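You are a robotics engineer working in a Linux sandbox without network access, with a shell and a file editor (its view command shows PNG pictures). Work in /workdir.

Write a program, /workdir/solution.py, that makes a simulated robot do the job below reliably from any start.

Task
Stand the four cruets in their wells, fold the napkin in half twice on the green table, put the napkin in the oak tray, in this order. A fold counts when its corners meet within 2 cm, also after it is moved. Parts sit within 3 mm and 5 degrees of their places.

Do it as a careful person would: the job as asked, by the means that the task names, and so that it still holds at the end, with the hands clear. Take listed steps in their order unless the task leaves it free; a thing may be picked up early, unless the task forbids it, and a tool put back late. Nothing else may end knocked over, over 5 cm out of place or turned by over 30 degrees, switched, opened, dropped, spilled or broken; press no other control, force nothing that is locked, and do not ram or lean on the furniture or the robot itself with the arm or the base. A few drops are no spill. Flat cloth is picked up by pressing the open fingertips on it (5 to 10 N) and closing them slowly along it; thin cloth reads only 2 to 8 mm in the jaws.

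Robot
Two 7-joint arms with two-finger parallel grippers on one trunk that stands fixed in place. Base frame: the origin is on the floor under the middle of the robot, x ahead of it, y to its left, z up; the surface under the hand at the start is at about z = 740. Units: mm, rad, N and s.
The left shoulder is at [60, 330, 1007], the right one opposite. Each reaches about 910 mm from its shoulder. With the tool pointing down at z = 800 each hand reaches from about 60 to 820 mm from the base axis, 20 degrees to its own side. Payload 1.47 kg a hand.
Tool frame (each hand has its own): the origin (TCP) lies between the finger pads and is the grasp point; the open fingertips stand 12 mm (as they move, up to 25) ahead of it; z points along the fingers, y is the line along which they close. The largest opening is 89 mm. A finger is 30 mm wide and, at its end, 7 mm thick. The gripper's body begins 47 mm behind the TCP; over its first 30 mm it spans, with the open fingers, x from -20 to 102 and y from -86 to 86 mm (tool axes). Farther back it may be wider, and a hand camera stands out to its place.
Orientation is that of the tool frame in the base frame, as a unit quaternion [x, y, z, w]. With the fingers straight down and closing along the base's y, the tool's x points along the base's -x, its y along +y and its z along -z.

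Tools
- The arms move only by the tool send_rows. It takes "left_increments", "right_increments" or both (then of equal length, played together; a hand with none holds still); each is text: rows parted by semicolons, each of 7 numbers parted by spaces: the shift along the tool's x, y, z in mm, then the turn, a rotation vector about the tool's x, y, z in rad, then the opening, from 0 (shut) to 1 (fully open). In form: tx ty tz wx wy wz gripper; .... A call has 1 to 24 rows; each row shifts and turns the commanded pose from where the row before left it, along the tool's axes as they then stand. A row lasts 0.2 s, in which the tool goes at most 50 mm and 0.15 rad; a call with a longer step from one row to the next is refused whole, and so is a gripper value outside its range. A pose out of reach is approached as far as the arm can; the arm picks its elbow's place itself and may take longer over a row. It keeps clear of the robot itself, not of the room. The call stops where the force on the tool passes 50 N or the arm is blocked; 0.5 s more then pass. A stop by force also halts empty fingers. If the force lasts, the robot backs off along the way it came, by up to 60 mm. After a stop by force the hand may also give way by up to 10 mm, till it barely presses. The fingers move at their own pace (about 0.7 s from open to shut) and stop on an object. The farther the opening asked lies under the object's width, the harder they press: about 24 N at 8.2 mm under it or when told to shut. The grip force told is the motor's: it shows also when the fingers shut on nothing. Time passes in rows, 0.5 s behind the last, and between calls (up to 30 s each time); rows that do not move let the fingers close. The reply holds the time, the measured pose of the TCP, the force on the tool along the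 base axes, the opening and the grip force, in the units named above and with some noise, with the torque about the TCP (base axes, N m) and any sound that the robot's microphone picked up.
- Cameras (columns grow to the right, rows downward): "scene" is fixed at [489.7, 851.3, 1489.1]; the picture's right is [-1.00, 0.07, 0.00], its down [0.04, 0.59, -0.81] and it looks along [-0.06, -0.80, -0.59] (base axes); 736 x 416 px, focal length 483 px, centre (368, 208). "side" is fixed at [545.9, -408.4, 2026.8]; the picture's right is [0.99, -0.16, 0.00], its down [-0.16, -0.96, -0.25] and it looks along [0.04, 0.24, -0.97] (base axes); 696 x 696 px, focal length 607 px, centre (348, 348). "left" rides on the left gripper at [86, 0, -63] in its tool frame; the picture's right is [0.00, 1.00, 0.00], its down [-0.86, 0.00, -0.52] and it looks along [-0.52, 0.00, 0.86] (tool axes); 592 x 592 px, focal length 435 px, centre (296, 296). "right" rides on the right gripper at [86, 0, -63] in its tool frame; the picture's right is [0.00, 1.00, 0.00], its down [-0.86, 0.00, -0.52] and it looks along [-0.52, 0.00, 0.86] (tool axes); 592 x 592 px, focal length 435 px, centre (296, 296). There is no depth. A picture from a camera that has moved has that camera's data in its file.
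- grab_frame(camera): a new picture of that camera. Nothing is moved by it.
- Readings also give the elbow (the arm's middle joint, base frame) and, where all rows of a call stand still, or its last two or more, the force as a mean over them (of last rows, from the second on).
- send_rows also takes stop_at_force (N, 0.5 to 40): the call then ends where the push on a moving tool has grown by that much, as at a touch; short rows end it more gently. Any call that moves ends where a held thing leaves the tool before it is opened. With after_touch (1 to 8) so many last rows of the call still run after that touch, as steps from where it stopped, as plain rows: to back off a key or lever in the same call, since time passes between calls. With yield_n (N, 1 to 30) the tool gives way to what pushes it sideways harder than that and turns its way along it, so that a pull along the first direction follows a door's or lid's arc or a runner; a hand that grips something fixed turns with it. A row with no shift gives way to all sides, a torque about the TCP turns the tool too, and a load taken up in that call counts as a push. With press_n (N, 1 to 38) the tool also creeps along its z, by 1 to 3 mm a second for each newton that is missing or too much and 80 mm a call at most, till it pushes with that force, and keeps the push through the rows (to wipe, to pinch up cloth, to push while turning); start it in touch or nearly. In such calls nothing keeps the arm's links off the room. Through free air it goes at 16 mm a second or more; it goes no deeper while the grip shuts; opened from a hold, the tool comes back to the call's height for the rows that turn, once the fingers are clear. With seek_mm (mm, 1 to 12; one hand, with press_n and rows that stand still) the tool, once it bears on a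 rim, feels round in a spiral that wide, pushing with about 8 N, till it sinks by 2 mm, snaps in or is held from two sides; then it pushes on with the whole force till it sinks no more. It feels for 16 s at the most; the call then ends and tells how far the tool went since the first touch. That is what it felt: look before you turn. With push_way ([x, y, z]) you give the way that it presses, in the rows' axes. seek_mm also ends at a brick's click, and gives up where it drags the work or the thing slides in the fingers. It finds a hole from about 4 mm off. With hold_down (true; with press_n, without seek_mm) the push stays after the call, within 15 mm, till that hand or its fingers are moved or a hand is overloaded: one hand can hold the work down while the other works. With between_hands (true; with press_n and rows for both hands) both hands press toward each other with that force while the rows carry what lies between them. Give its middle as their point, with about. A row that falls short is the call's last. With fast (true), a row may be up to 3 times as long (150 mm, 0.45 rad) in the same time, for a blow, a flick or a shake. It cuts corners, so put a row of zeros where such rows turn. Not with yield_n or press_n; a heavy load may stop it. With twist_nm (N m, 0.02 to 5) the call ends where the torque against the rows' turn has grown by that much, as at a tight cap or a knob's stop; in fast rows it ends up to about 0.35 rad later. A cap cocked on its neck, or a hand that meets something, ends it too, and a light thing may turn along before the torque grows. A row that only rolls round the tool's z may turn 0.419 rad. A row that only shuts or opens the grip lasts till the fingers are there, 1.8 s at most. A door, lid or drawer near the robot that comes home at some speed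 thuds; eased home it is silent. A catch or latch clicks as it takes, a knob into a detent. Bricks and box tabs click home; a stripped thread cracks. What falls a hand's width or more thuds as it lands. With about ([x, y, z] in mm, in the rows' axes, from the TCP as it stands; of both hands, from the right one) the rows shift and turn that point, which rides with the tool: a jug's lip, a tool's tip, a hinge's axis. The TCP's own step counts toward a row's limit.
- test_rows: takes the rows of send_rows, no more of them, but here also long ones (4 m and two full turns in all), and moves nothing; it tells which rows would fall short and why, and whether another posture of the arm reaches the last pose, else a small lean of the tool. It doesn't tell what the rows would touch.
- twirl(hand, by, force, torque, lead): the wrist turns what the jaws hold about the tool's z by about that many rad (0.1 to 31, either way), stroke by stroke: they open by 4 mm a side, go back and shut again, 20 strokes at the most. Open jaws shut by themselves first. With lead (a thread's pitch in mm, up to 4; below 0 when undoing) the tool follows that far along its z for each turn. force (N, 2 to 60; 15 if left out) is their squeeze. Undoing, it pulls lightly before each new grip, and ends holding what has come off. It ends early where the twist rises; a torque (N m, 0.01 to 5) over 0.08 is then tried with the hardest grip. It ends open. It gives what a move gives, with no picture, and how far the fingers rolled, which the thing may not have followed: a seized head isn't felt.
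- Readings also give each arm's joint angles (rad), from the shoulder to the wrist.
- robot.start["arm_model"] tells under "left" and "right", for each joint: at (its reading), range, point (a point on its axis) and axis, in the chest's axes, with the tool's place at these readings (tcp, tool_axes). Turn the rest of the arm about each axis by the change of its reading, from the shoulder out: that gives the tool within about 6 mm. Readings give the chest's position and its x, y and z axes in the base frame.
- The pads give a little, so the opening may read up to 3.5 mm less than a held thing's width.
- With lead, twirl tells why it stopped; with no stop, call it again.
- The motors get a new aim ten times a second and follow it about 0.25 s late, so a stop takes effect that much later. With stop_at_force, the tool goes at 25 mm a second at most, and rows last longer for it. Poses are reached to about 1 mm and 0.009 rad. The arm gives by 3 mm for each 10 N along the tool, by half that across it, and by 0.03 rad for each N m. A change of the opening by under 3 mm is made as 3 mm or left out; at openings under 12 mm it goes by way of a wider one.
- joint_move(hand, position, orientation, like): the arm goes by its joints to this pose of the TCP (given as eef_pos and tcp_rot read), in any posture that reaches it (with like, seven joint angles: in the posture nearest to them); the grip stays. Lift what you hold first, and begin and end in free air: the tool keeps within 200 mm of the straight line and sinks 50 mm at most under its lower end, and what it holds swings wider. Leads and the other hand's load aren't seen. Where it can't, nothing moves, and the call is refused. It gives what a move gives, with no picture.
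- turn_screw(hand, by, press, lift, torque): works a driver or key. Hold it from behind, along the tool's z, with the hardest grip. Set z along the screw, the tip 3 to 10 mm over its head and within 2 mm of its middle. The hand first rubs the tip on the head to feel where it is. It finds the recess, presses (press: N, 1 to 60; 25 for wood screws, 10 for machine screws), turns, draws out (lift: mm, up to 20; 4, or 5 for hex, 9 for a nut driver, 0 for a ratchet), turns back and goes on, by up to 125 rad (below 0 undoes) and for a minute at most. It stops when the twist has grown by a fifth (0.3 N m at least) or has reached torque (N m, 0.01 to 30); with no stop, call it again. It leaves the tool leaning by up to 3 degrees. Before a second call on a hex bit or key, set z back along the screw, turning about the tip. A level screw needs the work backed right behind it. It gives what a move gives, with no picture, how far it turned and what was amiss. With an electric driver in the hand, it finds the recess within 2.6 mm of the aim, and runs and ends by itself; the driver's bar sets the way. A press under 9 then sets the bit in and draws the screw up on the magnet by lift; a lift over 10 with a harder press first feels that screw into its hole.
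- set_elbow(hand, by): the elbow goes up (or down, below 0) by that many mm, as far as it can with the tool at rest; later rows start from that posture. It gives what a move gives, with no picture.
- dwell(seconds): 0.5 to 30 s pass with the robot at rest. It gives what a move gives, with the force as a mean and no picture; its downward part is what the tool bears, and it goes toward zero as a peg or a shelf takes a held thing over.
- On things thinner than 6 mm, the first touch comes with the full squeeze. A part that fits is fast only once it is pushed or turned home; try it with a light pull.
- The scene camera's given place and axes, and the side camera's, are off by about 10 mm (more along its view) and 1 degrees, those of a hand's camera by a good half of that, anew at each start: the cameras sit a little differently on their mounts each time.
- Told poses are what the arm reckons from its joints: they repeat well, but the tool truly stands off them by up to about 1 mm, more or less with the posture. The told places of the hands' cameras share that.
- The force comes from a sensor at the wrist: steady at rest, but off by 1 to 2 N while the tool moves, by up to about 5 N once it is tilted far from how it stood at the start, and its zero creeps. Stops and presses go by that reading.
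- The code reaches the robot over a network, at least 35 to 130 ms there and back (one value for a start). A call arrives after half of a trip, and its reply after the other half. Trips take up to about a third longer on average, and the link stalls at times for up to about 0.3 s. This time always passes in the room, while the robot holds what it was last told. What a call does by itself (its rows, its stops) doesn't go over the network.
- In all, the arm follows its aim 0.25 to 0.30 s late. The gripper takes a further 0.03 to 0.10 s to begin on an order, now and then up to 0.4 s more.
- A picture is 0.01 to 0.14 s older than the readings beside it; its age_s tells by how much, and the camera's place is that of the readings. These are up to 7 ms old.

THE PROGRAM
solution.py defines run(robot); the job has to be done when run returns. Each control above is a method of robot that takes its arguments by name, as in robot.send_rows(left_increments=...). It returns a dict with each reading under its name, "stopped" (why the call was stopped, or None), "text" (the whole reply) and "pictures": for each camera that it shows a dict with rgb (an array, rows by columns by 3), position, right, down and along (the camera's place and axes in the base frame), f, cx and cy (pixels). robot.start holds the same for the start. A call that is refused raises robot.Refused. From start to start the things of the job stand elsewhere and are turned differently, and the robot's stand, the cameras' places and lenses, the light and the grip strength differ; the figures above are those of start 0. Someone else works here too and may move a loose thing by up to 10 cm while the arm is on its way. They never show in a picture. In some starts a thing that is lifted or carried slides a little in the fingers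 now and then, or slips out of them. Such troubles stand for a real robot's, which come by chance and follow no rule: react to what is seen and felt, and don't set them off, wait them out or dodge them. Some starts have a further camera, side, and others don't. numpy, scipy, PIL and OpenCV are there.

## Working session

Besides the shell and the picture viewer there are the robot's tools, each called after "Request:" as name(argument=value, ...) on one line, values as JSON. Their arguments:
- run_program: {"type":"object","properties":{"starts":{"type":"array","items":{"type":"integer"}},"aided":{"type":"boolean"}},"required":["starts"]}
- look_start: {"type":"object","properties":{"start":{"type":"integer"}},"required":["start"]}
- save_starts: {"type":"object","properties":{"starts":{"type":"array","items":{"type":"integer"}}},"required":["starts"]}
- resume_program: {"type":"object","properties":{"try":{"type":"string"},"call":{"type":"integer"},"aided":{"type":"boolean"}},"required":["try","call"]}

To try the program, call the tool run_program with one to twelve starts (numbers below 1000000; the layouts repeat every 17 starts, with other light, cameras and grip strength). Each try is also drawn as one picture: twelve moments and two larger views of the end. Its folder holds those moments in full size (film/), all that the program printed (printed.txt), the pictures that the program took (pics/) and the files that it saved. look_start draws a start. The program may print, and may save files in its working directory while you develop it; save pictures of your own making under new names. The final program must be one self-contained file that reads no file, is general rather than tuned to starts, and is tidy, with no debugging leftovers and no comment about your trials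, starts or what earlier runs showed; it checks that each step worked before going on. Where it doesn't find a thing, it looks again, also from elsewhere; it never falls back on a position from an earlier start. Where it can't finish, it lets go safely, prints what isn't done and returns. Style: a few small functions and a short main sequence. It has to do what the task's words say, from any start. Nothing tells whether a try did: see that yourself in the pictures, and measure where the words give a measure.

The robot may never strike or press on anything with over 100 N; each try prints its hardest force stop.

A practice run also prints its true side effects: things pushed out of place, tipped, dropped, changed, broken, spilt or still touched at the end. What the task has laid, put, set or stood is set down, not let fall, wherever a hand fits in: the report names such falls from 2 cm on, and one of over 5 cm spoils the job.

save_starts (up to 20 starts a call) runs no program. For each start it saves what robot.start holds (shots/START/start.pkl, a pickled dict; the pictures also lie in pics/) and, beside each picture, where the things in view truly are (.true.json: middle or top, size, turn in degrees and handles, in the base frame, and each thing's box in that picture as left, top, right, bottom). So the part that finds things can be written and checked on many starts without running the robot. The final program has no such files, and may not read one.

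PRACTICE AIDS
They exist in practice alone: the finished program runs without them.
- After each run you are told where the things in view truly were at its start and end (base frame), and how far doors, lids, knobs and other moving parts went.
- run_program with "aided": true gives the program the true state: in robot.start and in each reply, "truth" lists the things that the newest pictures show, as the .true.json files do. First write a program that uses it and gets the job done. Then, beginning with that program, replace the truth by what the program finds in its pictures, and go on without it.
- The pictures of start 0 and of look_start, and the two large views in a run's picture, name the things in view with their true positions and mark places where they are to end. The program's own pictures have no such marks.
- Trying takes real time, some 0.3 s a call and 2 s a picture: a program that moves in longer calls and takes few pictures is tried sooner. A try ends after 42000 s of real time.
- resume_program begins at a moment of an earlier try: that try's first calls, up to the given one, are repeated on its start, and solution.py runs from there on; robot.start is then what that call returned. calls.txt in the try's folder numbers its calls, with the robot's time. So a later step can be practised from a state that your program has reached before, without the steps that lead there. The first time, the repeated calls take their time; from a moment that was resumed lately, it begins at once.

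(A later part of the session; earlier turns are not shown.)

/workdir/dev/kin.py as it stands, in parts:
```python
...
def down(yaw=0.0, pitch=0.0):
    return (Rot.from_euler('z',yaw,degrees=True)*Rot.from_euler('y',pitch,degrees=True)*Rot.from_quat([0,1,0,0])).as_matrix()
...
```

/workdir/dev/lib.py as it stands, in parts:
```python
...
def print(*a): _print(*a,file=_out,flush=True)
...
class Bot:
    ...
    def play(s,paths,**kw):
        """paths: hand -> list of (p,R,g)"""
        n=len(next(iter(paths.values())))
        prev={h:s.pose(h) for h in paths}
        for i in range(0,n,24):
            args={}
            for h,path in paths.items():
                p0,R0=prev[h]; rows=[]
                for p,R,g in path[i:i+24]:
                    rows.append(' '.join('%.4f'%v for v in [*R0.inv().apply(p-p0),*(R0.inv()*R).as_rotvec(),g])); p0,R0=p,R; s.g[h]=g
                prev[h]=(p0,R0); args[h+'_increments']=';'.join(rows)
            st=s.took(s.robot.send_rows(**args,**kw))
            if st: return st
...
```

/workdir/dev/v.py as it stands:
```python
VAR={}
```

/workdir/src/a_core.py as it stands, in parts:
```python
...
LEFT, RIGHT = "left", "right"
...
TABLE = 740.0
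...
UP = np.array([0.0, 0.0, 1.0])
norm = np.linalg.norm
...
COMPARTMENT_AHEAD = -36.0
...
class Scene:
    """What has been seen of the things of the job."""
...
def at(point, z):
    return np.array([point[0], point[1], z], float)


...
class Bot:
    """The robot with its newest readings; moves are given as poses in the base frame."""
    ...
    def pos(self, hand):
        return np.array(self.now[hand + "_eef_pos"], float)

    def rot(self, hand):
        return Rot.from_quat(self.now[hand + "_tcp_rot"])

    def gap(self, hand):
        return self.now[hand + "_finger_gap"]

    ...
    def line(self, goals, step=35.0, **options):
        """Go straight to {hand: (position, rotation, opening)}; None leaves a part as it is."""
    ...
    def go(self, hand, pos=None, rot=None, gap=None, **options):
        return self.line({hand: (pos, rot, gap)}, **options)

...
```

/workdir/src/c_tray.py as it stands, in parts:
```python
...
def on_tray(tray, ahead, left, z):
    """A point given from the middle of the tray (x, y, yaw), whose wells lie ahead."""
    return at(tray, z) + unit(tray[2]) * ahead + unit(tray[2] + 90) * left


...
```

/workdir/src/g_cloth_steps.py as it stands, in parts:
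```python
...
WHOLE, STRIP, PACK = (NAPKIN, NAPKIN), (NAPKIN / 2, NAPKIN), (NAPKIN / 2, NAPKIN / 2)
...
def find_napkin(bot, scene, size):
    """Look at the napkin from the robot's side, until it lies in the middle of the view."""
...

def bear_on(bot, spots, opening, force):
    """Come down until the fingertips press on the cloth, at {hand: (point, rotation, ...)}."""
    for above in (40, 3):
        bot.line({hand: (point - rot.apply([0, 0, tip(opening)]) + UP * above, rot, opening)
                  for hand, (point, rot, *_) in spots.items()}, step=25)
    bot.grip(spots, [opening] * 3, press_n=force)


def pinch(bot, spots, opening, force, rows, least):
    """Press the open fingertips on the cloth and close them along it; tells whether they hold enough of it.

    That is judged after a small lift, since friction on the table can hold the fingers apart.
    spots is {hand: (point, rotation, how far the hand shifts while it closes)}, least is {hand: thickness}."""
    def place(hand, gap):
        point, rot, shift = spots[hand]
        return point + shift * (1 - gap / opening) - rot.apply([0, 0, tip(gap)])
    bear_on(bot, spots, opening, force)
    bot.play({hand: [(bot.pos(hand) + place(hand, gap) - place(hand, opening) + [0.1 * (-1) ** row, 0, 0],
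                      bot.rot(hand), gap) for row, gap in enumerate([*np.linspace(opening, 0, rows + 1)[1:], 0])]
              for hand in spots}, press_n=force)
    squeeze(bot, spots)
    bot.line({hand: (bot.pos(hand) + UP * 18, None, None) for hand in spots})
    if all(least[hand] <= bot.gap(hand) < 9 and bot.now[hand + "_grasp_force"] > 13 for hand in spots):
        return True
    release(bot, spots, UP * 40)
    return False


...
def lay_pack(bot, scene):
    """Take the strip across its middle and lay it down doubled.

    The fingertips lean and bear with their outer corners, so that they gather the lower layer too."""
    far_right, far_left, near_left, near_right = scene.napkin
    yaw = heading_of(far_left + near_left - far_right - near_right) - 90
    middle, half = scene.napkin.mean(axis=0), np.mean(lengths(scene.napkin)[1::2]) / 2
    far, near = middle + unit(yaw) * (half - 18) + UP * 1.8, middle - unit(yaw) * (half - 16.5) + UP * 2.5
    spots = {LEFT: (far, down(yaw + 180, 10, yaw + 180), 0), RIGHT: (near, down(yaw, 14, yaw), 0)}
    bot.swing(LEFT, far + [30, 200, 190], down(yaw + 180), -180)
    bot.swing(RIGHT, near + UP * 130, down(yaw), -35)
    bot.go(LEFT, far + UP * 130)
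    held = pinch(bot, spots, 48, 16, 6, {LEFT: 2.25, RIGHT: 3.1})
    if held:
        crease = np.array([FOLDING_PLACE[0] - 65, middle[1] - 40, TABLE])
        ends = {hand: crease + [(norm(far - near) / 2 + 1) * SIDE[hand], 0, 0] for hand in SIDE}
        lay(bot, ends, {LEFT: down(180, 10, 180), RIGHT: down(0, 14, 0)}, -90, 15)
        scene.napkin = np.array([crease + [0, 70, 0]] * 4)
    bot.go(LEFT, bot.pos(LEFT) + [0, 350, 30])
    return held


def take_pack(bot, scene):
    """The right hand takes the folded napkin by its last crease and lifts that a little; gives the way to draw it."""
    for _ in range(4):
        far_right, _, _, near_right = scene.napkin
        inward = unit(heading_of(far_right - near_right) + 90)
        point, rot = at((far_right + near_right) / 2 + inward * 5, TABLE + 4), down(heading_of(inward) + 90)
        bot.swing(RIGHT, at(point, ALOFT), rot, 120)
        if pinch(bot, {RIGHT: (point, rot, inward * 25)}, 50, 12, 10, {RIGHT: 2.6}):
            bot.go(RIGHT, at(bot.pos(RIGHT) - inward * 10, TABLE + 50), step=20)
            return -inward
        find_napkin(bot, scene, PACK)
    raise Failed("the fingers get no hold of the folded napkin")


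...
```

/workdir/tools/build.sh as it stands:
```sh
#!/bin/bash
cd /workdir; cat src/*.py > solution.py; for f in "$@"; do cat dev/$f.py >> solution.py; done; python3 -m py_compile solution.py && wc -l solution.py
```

View /tmp/m.png

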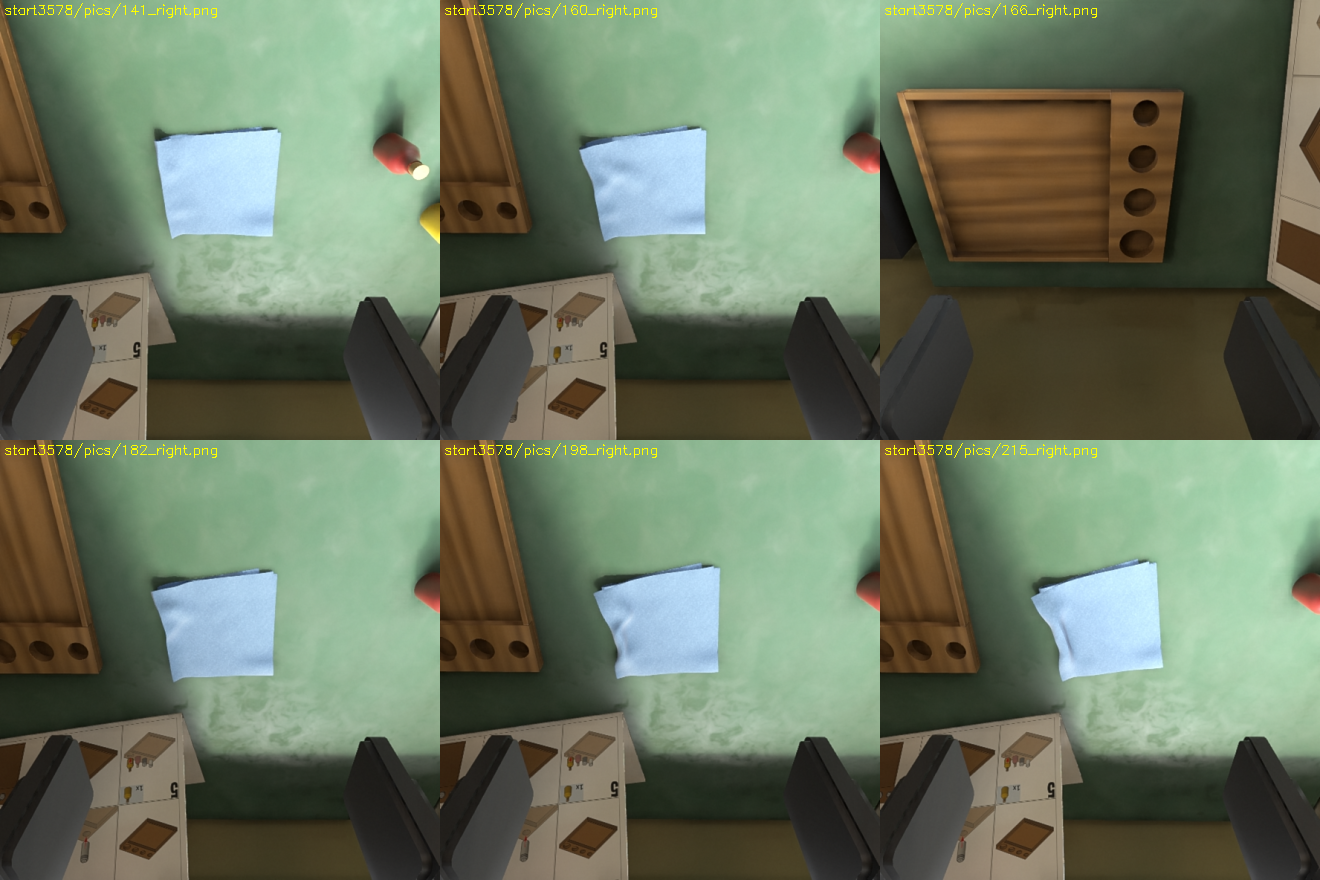

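```bash
cd /workdir && cp src_bak_047/g_cloth_steps.py src/g_cloth_steps.py && python3 - <<'E'
p='src/g_cloth_steps.py'
s=open(p).read()
s=s.replace('''    bot.line({hand: (bot.pos(hand) + UP * 18, None, None) for hand in spots})
    if all(least[hand] <= bot.gap(hand) < 9 and bot.now[hand + "_grasp_force"] > 13 for hand in spots):
''','''    bot.play({hand: [(bot.pos(hand) + UP * 18, bot.rot(hand), 0)] * 5 for hand in spots})
    if all(least[hand] <= thickness(bot, hand) < 9 for hand in spots):
''')
s=s.replace('''def bear_on(bot''','''def thickness(bot, hand):
    """Of the cloth between the fingers, as it would read under their full force."""
    return bot.gap(hand) - (28 - bot.now[hand + "_grasp_force"]) / 50


def bear_on(bot''')
s=s.replace("{LEFT: 2.25, RIGHT: 3.1}","{LEFT: 2.2, RIGHT: 3.05}").replace("{RIGHT: 2.6}","{RIGHT: 2.55}")
open(p,'w').write(s)
E
cat > dev/e31.py <<'E'


def _peek(bot,tag):
    for cam in ('scene','right'):
        r=bot.robot.grab_frame(camera=cam)
        t=[q for q in r['truth'] if q['name']=='napkin']
        if t:
            c=np.array(t[0]['own_corners']); print(tag,'T %.0f'%max(norm(a-b) for a in c for b in c),c.astype(int).tolist(),t[0]['centre'],t[0]['top_z']); return
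    print(tag,'unseen')

def _run(robot):
    bot,scene=Bot(robot),Scene(); _B[0]=bot
    bot.mount[RIGHT][:]=[1,-1.7,-0.5,7.3,3.1,7.9]
    scene.tray=np.array([409.7,-329.8,0.2]); scene.napkin=np.array([[505,40,740.]]*4)
    find_napkin(bot,scene,PACK); take_pack(bot,scene); _peek(bot,'taken')
    p=bot.pos(RIGHT)
    for dy,z in WAY:
        bot.go(RIGHT,at(p+[0,dy,0],TABLE+z),step=20); _peek(bot,'%d,%d'%(dy,z))
    for left, z in ((190, TABLE + 90), (60, TABLE + 90), (-65, TABLE + 50)):
        bot.go(RIGHT, on_tray(scene.tray, COMPARTMENT_AHEAD + 2, left, z), down(scene.tray[2] + 180), step=20); _peek(bot,left)
E
echo "WAY=[]" > dev/v.py; tools/build.sh log e31 v
```

```text
1296 solution.py
```

Request:
resume_program(try="047_start3578", call=112, aided=true)

```text
start 3578: the program ran to its end; ended at 240 s after 18 calls; force stops 0; side effects: tt napkin is still touched; picture: runs/049_start3578/film.png
truly, at the start (base frame, mm): salt shaker middle [315.0, 330.0, 771.0], turned -113.0 degrees; pepper shaker middle [484.0, 406.0, 773.0], turned 5.0 degrees; vinegar cruet middle [437.0, 273.0, 785.0], turned 61.0 degrees; oil cruet middle [549.0, 380.0, 785.0], turned -164.0 degrees; napkin middle [428.0, 4.0, 741.0], its own corners [[613.0, -146.0, 741.0], [577.0, 188.0, 741.0], [243.0, 152.0, 741.0], [275.0, -177.0, 741.0]], 100% lying open; green table top [595.0, -33.0, 740.0], turned 90.0 degrees; oak tray top [374.0, -330.0, 748.0], turned 90.0 degrees; oak tray middle [410.0, -330.0, 752.0], turned -90.0 degrees; tray leaflet middle [802.0, -276.0, 873.0], turned -79.0 degrees
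truly, at the end (base frame, mm): salt shaker middle [315.0, 330.0, 771.0], turned -113.0 degrees; pepper shaker middle [484.0, 406.0, 773.0], turned 5.0 degrees; vinegar cruet middle [437.0, 273.0, 785.0], turned 61.0 degrees; oil cruet middle [549.0, 380.0, 785.0], turned -164.0 degrees; napkin middle [374.0, -337.0, 753.0], its own corners [[293.0, -260.0, 750.0], [293.0, -259.0, 751.0], [290.0, -262.0, 751.0], [296.0, -260.0, 749.0]], 21% lying open; green table top [595.0, -33.0, 740.0], turned 90.0 degrees; oak tray top [374.0, -330.0, 748.0], turned 90.0 degrees; oak tray middle [410.0, -330.0, 752.0], turned -90.0 degrees; tray leaflet middle [802.0, -276.0, 873.0], turned -79.0 degrees
```

```bash
cd /workdir; d=$(ls -d runs/0*_start3578 | tail -1); echo $d; cut -c1-200 $d/log.txt | sed -E 's/spot_cloth \[\[.*\]\] \[/spot [/'; grep -E "\['(pinch|squeeze|take_pack|release)'\]" $d/all.txt | grep send_rows | sed -E 's/ el \[[^]]*\] q \[[^]]*\]//g; s/send_rows //' | cut -c1-110
```

```text
runs/049_start3578
2 t217 spot [168. 177. 176. 161.] 0.91 TRUE pairs 27 8 all 28 top 759 [[417, 121], [417, 122], [412, 116], [409, 95]]
9 t229 squeeze ('r', 8.4, 25.1)
taken T 29 [[407, 96, 741], [407, 98, 741], [404, 93, 742], [401, 70, 741]] [494.0, 25.0, 748.0] 789.0
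190 T 28 [[316, -21, 741], [316, -20, 741], [312, -22, 742], [304, -45, 741]] [380.0, -107.0, 762.0] 824.0
60 T 13 [[291, -148, 741], [292, -147, 741], [288, -151, 742], [291, -160, 741]] [373.0, -219.0, 769.0] 825.0
-65 T 7 [[293, -260, 750], [293, -259, 751], [290, -262, 751], [296, -260, 749]] [374.0, -337.0, 753.0] 784.0
END real 73 t 240.3 TRUE pairs 27 8 all 28 top 759 [[417, 121], [417, 122], [412, 116], [409, 95]]
9 229.4 ['pinch'] r [506.7, -18.3, 768.6] F [0.4, -2.9, 13.3] gap 8.4 25.1
10 231.0 ['pinch'] r [502.6, -17.0, 778.4] F [-0.3, 0.4, 0.5] gap 3.2 27.7
11 232.6 ['take_pack'] r [503.2, -26.5, 791.0] F [-0.3, 0.0, -0.5] gap 3.2 27.4
```

```bash
cd /workdir && echo "WAY=[(50,140),(100,230),(100,200),(0,150),(-70,70),(-100,38)]" > dev/v.py; tools/build.sh log e31 v
```

```text
1296 solution.py
```

Request:
resume_program(try="047_start3578", call=112, aided=true)

```text
start 3578: the program ran to its end; ended at 250 s after 30 calls; force stops 0; side effects: tt napkin is still touched; picture: runs/050_start3578/film.png
truly, at the start (base frame, mm): salt shaker middle [315.0, 330.0, 771.0], turned -113.0 degrees; pepper shaker middle [484.0, 406.0, 773.0], turned 5.0 degrees; vinegar cruet middle [437.0, 273.0, 785.0], turned 61.0 degrees; oil cruet middle [549.0, 380.0, 785.0], turned -164.0 degrees; napkin middle [428.0, 4.0, 741.0], its own corners [[613.0, -146.0, 741.0], [577.0, 188.0, 741.0], [243.0, 152.0, 741.0], [275.0, -177.0, 741.0]], 100% lying open; green table top [595.0, -33.0, 740.0], turned 90.0 degrees; oak tray top [374.0, -330.0, 748.0], turned 90.0 degrees; oak tray middle [410.0, -330.0, 752.0], turned -90.0 degrees; tray leaflet middle [802.0, -276.0, 873.0], turned -79.0 degrees
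truly, at the end (base frame, mm): salt shaker middle [315.0, 330.0, 771.0], turned -113.0 degrees; pepper shaker middle [484.0, 406.0, 773.0], turned 5.0 degrees; vinegar cruet middle [437.0, 273.0, 785.0], turned 61.0 degrees; oil cruet middle [549.0, 380.0, 785.0], turned -164.0 degrees; napkin middle [377.0, -338.0, 753.0], its own corners [[301.0, -256.0, 750.0], [300.0, -256.0, 751.0], [296.0, -260.0, 751.0], [303.0, -260.0, 749.0]], 23% lying open; green table top [595.0, -33.0, 740.0], turned 90.0 degrees; oak tray top [374.0, -330.0, 748.0], turned 90.0 degrees; oak tray middle [410.0, -330.0, 752.0], turned -90.0 degrees; tray leaflet middle [802.0, -276.0, 873.0], turned -79.0 degrees
```

```bash
cd /workdir; d=$(ls -d runs/0*_start3578 | tail -1); echo $d; cut -c1-200 $d/log.txt | sed -E 's/spot_cloth \[\[.*\]\] \[/spot [/'
```

```text
runs/050_start3578
2 t217 spot [168. 177. 176. 161.] 0.91 TRUE pairs 27 8 all 28 top 759 [[417, 121], [417, 122], [412, 116], [409, 95]]
9 t230 squeeze ('r', 7.2, 24.1)
taken T 29 [[411, 98, 741], [411, 99, 741], [407, 94, 742], [405, 71, 741]] [498.0, 25.0, 747.0] 783.0
50,140 T 28 [[414, 70, 741], [413, 72, 741], [410, 66, 742], [413, 44, 741]] [500.0, 39.0, 792.0] 873.0
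100,230 T 27 [[452, 41, 784], [452, 44, 784], [433, 55, 796], [452, 37, 789]] [504.0, 67.0, 873.0] 963.0
100,200 T 29 [[450, 44, 753], [450, 48, 753], [432, 59, 766], [452, 39, 758]] [504.0, 70.0, 842.0] 932.0
0,150 T 24 [[432, 17, 741], [432, 23, 741], [423, 16, 741], [438, 0, 741]] [507.0, -9.0, 801.0] 882.0
-70,70 T 23 [[431, 30, 741], [433, 34, 741], [425, 30, 741], [430, 11, 741]] [506.0, -49.0, 753.0] 803.0
-100,38 T 19 [[426, 9, 741], [427, 11, 741], [420, 6, 741], [425, -8, 741]] [504.0, -72.0, 744.0] 774.0
190 T 20 [[366, -11, 741], [368, -9, 741], [359, -9, 741], [356, -25, 741]] [394.0, -112.0, 761.0] 822.0
60 T 14 [[302, -143, 741], [303, -141, 741], [296, -147, 742], [302, -155, 741]] [378.0, -218.0, 768.0] 822.0
-65 T 7 [[301, -256, 750], [300, -256, 751], [296, -260, 751], [303, -260, 749]] [377.0, -338.0, 753.0] 784.0
END real 167 t 250.2 TRUE pairs 27 8 all 28 top 759 [[417, 121], [417, 122], [412, 116], [409, 95]]
```

```bash
cd /workdir && cat tools/build.sh && tools/build.sh && wc -l solution.py && awk 'length>120' solution.py | wc -l && cp solution.py solution_v4.py && diff solution_v3.py solution.py; ls runs | tail -5
```

```text
#!/bin/bash
cd /workdir; cat src/*.py > solution.py; for f in "$@"; do cat dev/$f.py >> solution.py; done; python3 -m py_compile solution.py && wc -l solution.py
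1207 solution.py
1207 solution.py
0
1002a1003,1007
> def thickness(bot, hand):
>     """Of the cloth between the fingers, as it would read under their full force."""
>     return bot.gap(hand) - (28 - bot.now[hand + "_grasp_force"]) / 50
> 
> 
1013a1019
>     That is judged after a small lift, since friction on the table can hold the fingers apart.
1023c1029,1030
<     if all(least[hand] <= bot.gap(hand) < 9 for hand in spots):
---
>     bot.play({hand: [(bot.pos(hand) + UP * 18, bot.rot(hand), 0)] * 5 for hand in spots})
>     if all(least[hand] <= thickness(bot, hand) < 9 for hand in spots):
1048c1055
<     bot.line({hand: (bot.pos(hand) + UP * 176, None, None) for hand in ends}, step=30)
---
>     bot.line({hand: (bot.pos(hand) + UP * 158, None, None) for hand in ends}, step=30)
1125c1132
<     held = pinch(bot, spots, 48, 16, 6, {LEFT: 2.25, RIGHT: 3.2})
---
>     held = pinch(bot, spots, 48, 16, 6, {LEFT: 2.2, RIGHT: 3.05})
1153c1160
<         if pinch(bot, {RIGHT: (point, rot, inward * 25)}, 50, 12, 10, {RIGHT: 2.6}):
---
>         if pinch(bot, {RIGHT: (point, rot, inward * 25)}, 50, 12, 10, {RIGHT: 2.55}):
047_start3598
047_start3601
048_start3578
049_start3578
050_start3578
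```

```bash
cd /workdir && sed -n 985,1207p solution.py
```

```text
            scene.napkin, scene.straight = corners, share
            return
        if corners is not None:
            guesses.insert(0, corners.mean(axis=0))
        if not guesses:
            break
    raise Failed("the napkin is not to be seen")


def squeeze(bot, hands):
    """Fingers that bear on the table may stop short of their full force: let them take hold anew."""
    for _ in range(4):
        anew = {hand: [(bot.pos(hand), bot.rot(hand), gap) for gap in (bot.gap(hand) + 5, 0, 0)]
                for hand in hands if bot.now[hand + "_grasp_force"] < 15}
        if anew:
            bot.play(anew)


def thickness(bot, hand):
    """Of the cloth between the fingers, as it would read under their full force."""
    return bot.gap(hand) - (28 - bot.now[hand + "_grasp_force"]) / 50


def bear_on(bot, spots, opening, force):
    """Come down until the fingertips press on the cloth, at {hand: (point, rotation, ...)}."""
    for above in (40, 3):
        bot.line({hand: (point - rot.apply([0, 0, tip(opening)]) + UP * above, rot, opening)
                  for hand, (point, rot, *_) in spots.items()}, step=25)
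    bot.grip(spots, [opening] * 3, press_n=force)


def pinch(bot, spots, opening, force, rows, least):
    """Press the open fingertips on the cloth and close them along it; tells whether they hold enough of it.

    That is judged after a small lift, since friction on the table can hold the fingers apart.
    spots is {hand: (point, rotation, how far the hand shifts while it closes)}, least is {hand: thickness}."""
    def place(hand, gap):
        point, rot, shift = spots[hand]
        return point + shift * (1 - gap / opening) - rot.apply([0, 0, tip(gap)])
    bear_on(bot, spots, opening, force)
    bot.play({hand: [(bot.pos(hand) + place(hand, gap) - place(hand, opening) + [0.1 * (-1) ** row, 0, 0],
                      bot.rot(hand), gap) for row, gap in enumerate([*np.linspace(opening, 0, rows + 1)[1:], 0])]
              for hand in spots}, press_n=force)
    squeeze(bot, spots)
    bot.play({hand: [(bot.pos(hand) + UP * 18, bot.rot(hand), 0)] * 5 for hand in spots})
    if all(least[hand] <= thickness(bot, hand) < 9 for hand in spots):
        return True
    release(bot, spots, UP * 40)
    return False


def release(bot, hands, away):
    """Open the fingers, draw them off the cloth and lift them."""
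    for _ in range(2):
        if not bot.line({hand: (bot.pos(hand) + UP * 3, None, 24) for hand in hands}):
            break
    bot.line({hand: (bot.pos(hand) + away, None, 24) for hand in hands}, step=30)
    upright = {hand: down(heading_of(bot.rot(hand).apply([-1, 0, 0]))) for hand in hands}
    bot.line({hand: (at(bot.pos(hand), ALOFT), upright[hand], OPEN) for hand in hands})


def lay(bot, ends, rots, heading, lean):
    """Lift the cloth by its middle line so that it hangs doubled, draw it down on the table and let go."""
    paths = {hand: [] for hand in ends}
    for t in np.linspace(0, 1, 13):
        ahead, height = (np.interp(t, [0, 0.4, 0.92, 1], way) for way in ([-235, -135, -14, 0], [162, 140, 15, 10]))
        trailing = Rot.from_rotvec(unit(heading + 90) * np.radians(lean * max(0, t - 0.3) / 0.7))
        for hand, end in ends.items():
            rot = trailing * rots[hand]
            paths[hand].append((end + unit(heading) * ahead + UP * height - rot.apply([0, 0, 25]), rot, 0))
    bot.line({hand: (bot.pos(hand) + UP * 158, None, None) for hand in ends}, step=30)
    bot.line({hand: (path[0][0] + UP * 14, path[0][1], None) for hand, path in paths.items()}, step=30)
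    bot.play(paths)
    release(bot, ends, UP * 60 + unit(heading) * 35)


def is_neat(scene, size):
    """Where the corners do not meet, the outline is crooked or not the size of the folded napkin."""
    sides = excess(scene.napkin, size)
    return scene.straight > 0.75 and abs(sides).max() < 20 and abs(sides.mean(axis=0)).max() < 12


def span(bot, right, left, inside):
    """Bring the hands over the two ends of a line across the napkin; gives their spots on it."""
    spots = {hand: (at(end - unit(heading_of(outward)) * inside, TABLE + 1), down(heading_of(outward)), 0)
             for hand, end, outward in ((RIGHT, right, right - left), (LEFT, left, left - right))}
    for hand, (point, rot, _) in spots.items():
        bot.swing(hand, at(point, ALOFT), rot)
    return spots


def smooth(bot, scene, size):
    """Bear on both ends of the shorter diagonal and stroke outward, by as much as it is too short."""
    right, left = min(scene.napkin[[0, 2]], scene.napkin[[3, 1]], key=lambda ends: norm(ends[1] - ends[0]))
    stroke = unit(heading_of(left - right)) * np.clip(norm(size) + 4 - norm(left - right), 8, 50) / 2
    bear_on(bot, span(bot, right, left, 55), 24, 5)
    bot.line({hand: (bot.pos(hand) + stroke * SIDE[hand], None, None) for hand in SIDE}, step=3, press_n=5)
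    release(bot, SIDE, UP * 40)


def flatten(bot, scene, size):
    """Look at the napkin, and smooth it for as long as ridges make it too short or too narrow."""
    find_napkin(bot, scene, size)
    for _ in range(5):
        if excess(scene.napkin, size).mean(axis=0).min() > (-13 if size == WHOLE else -9):
            return
        if scene.straight < 0.4:
            raise Failed("the napkin is too rumpled to be smoothed")
        smooth(bot, scene, size)
        find_napkin(bot, scene, size)


def lay_strip(bot, scene):
    """Take the napkin at both ends of its middle line and lay it down as a strip."""
    far_right, far_left, near_left, near_right = scene.napkin
    spots = span(bot, (far_right + near_right) / 2, (far_left + near_left) / 2, 24)
    if not pinch(bot, spots, 46, 6, 10, {LEFT: 1.0, RIGHT: 1.0}):
        return False
    crease = at(np.maximum(FOLDING_PLACE, scene.tray[:2] + [30, 330]), TABLE)
    lay(bot, {hand: crease + [0, 145 * SIDE[hand], 0] for hand in SIDE}, {LEFT: down(90), RIGHT: down(-90)}, 0, 25)
    scene.napkin = np.array([crease - [65, 0, 0]] * 4)
    return True


def fold_once(bot, scene):
    for _ in range(4):
        flatten(bot, scene, WHOLE)
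        if lay_strip(bot, scene):
            flatten(bot, scene, STRIP)
            if is_neat(scene, STRIP):
                return
            raise Failed("the corners of the first fold do not meet")
    raise Failed("the fingers get no hold of the napkin")


def lay_pack(bot, scene):
    """Take the strip across its middle and lay it down doubled.

    The fingertips lean and bear with their outer corners, so that they gather the lower layer too."""
    far_right, far_left, near_left, near_right = scene.napkin
    yaw = heading_of(far_left + near_left - far_right - near_right) - 90
    middle, half = scene.napkin.mean(axis=0), np.mean(lengths(scene.napkin)[1::2]) / 2
    far, near = middle + unit(yaw) * (half - 18) + UP * 1.8, middle - unit(yaw) * (half - 16.5) + UP * 2.5
    spots = {LEFT: (far, down(yaw + 180, 10, yaw + 180), 0), RIGHT: (near, down(yaw, 14, yaw), 0)}
    bot.swing(LEFT, far + [30, 200, 190], down(yaw + 180), -180)
    bot.swing(RIGHT, near + UP * 130, down(yaw), -35)
    bot.go(LEFT, far + UP * 130)
    held = pinch(bot, spots, 48, 16, 6, {LEFT: 2.2, RIGHT: 3.05})
    if held:
        crease = np.array([FOLDING_PLACE[0] - 65, middle[1] - 40, TABLE])
        ends = {hand: crease + [(norm(far - near) / 2 + 1) * SIDE[hand], 0, 0] for hand in SIDE}
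        lay(bot, ends, {LEFT: down(180, 10, 180), RIGHT: down(0, 14, 0)}, -90, 15)
        scene.napkin = np.array([crease + [0, 70, 0]] * 4)
    bot.go(LEFT, bot.pos(LEFT) + [0, 350, 30])
    return held


def fold_again(bot, scene):
    for _ in range(6):
        if lay_pack(bot, scene):
            find_napkin(bot, scene, PACK)
            if is_neat(scene, PACK):
                return
            raise Failed("the corners of the second fold do not meet")
        flatten(bot, scene, STRIP)
    raise Failed("the fingers do not get hold of both layers of the napkin")


def take_pack(bot, scene):
    """The right hand takes the folded napkin by its last crease, and lifts that a little."""
    for _ in range(4):
        far_right, _, _, near_right = scene.napkin
        inward = unit(heading_of(far_right - near_right) + 90)
        point, rot = at((far_right + near_right) / 2 + inward * 5, TABLE + 4), down(heading_of(inward) + 90)
        bot.swing(RIGHT, at(point, ALOFT), rot, 120)
        if pinch(bot, {RIGHT: (point, rot, inward * 25)}, 50, 12, 10, {RIGHT: 2.55}):
            bot.go(RIGHT, at(bot.pos(RIGHT) - inward * 10, TABLE + 50), step=20)
            return
        find_napkin(bot, scene, PACK)
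    raise Failed("the fingers get no hold of the folded napkin")


def put_in_tray(bot, scene):
    """Draw the folded napkin over the rim and into the compartment."""
    find_tray(bot, scene)
    take_pack(bot, scene)
    for left, z in ((190, TABLE + 90), (60, TABLE + 90), (-65, TABLE + 50)):
        bot.go(RIGHT, on_tray(scene.tray, COMPARTMENT_AHEAD + 2, left, z), down(scene.tray[2] + 180), step=20)
    onward = unit(scene.tray[2] - 90)
    bot.go(RIGHT, bot.pos(RIGHT) + onward * 10, None, 30, step=5)
    bot.go(RIGHT, bot.pos(RIGHT) + onward * 15 + UP * 40, step=10)
    bot.go(RIGHT, on_tray(scene.tray, 20, 100, ALOFT), None, OPEN, step=30)
    view = bot.look_from(RIGHT, on_tray(scene.tray, 70, 100, 1080), -90, PARK[RIGHT][2])
    corners, _ = spot_cloth(view, PACK, FLOOR + 4)
    if corners is None or norm(corners.mean(axis=0) - on_tray(scene.tray, COMPARTMENT_AHEAD, 0, FLOOR)) > 35:
        raise Failed("the napkin does not lie in the compartment")


# ---------------------------------------------------------------- the job

STEPS = ((stand_cruets, "stand the cruets in their wells"), (fold_once, "fold the napkin in half"),
         (fold_again, "fold it in half again"), (put_in_tray, "put it in the tray"))


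def let_go(bot):
    """Set down what the hands may hold, and lift them clear."""
    for hand in SIDE:
        if bot.asked[hand] == 0 and bot.gap(hand) > 1:
            bot.go(hand, at(bot.pos(hand), TABLE + 35), stop_at_force=5)
        bot.grip([hand], [min(OPEN, bot.gap(hand) + 20)])
        bot.go(hand, at(bot.pos(hand), max(ALOFT, bot.pos(hand)[2])))


def run(robot):
    bot, scene = Bot(robot), Scene()
    for index, (step, _) in enumerate(STEPS):
        try:
            step(bot, scene)
        except (Failed, robot.Refused) as trouble:
            let_go(bot)
            print(f"Stopped: {trouble}. Not done: {'; '.join(name for _, name in STEPS[index:])}.")
            return
    print("The cruets stand in their wells and the folded napkin lies in the tray.")
```

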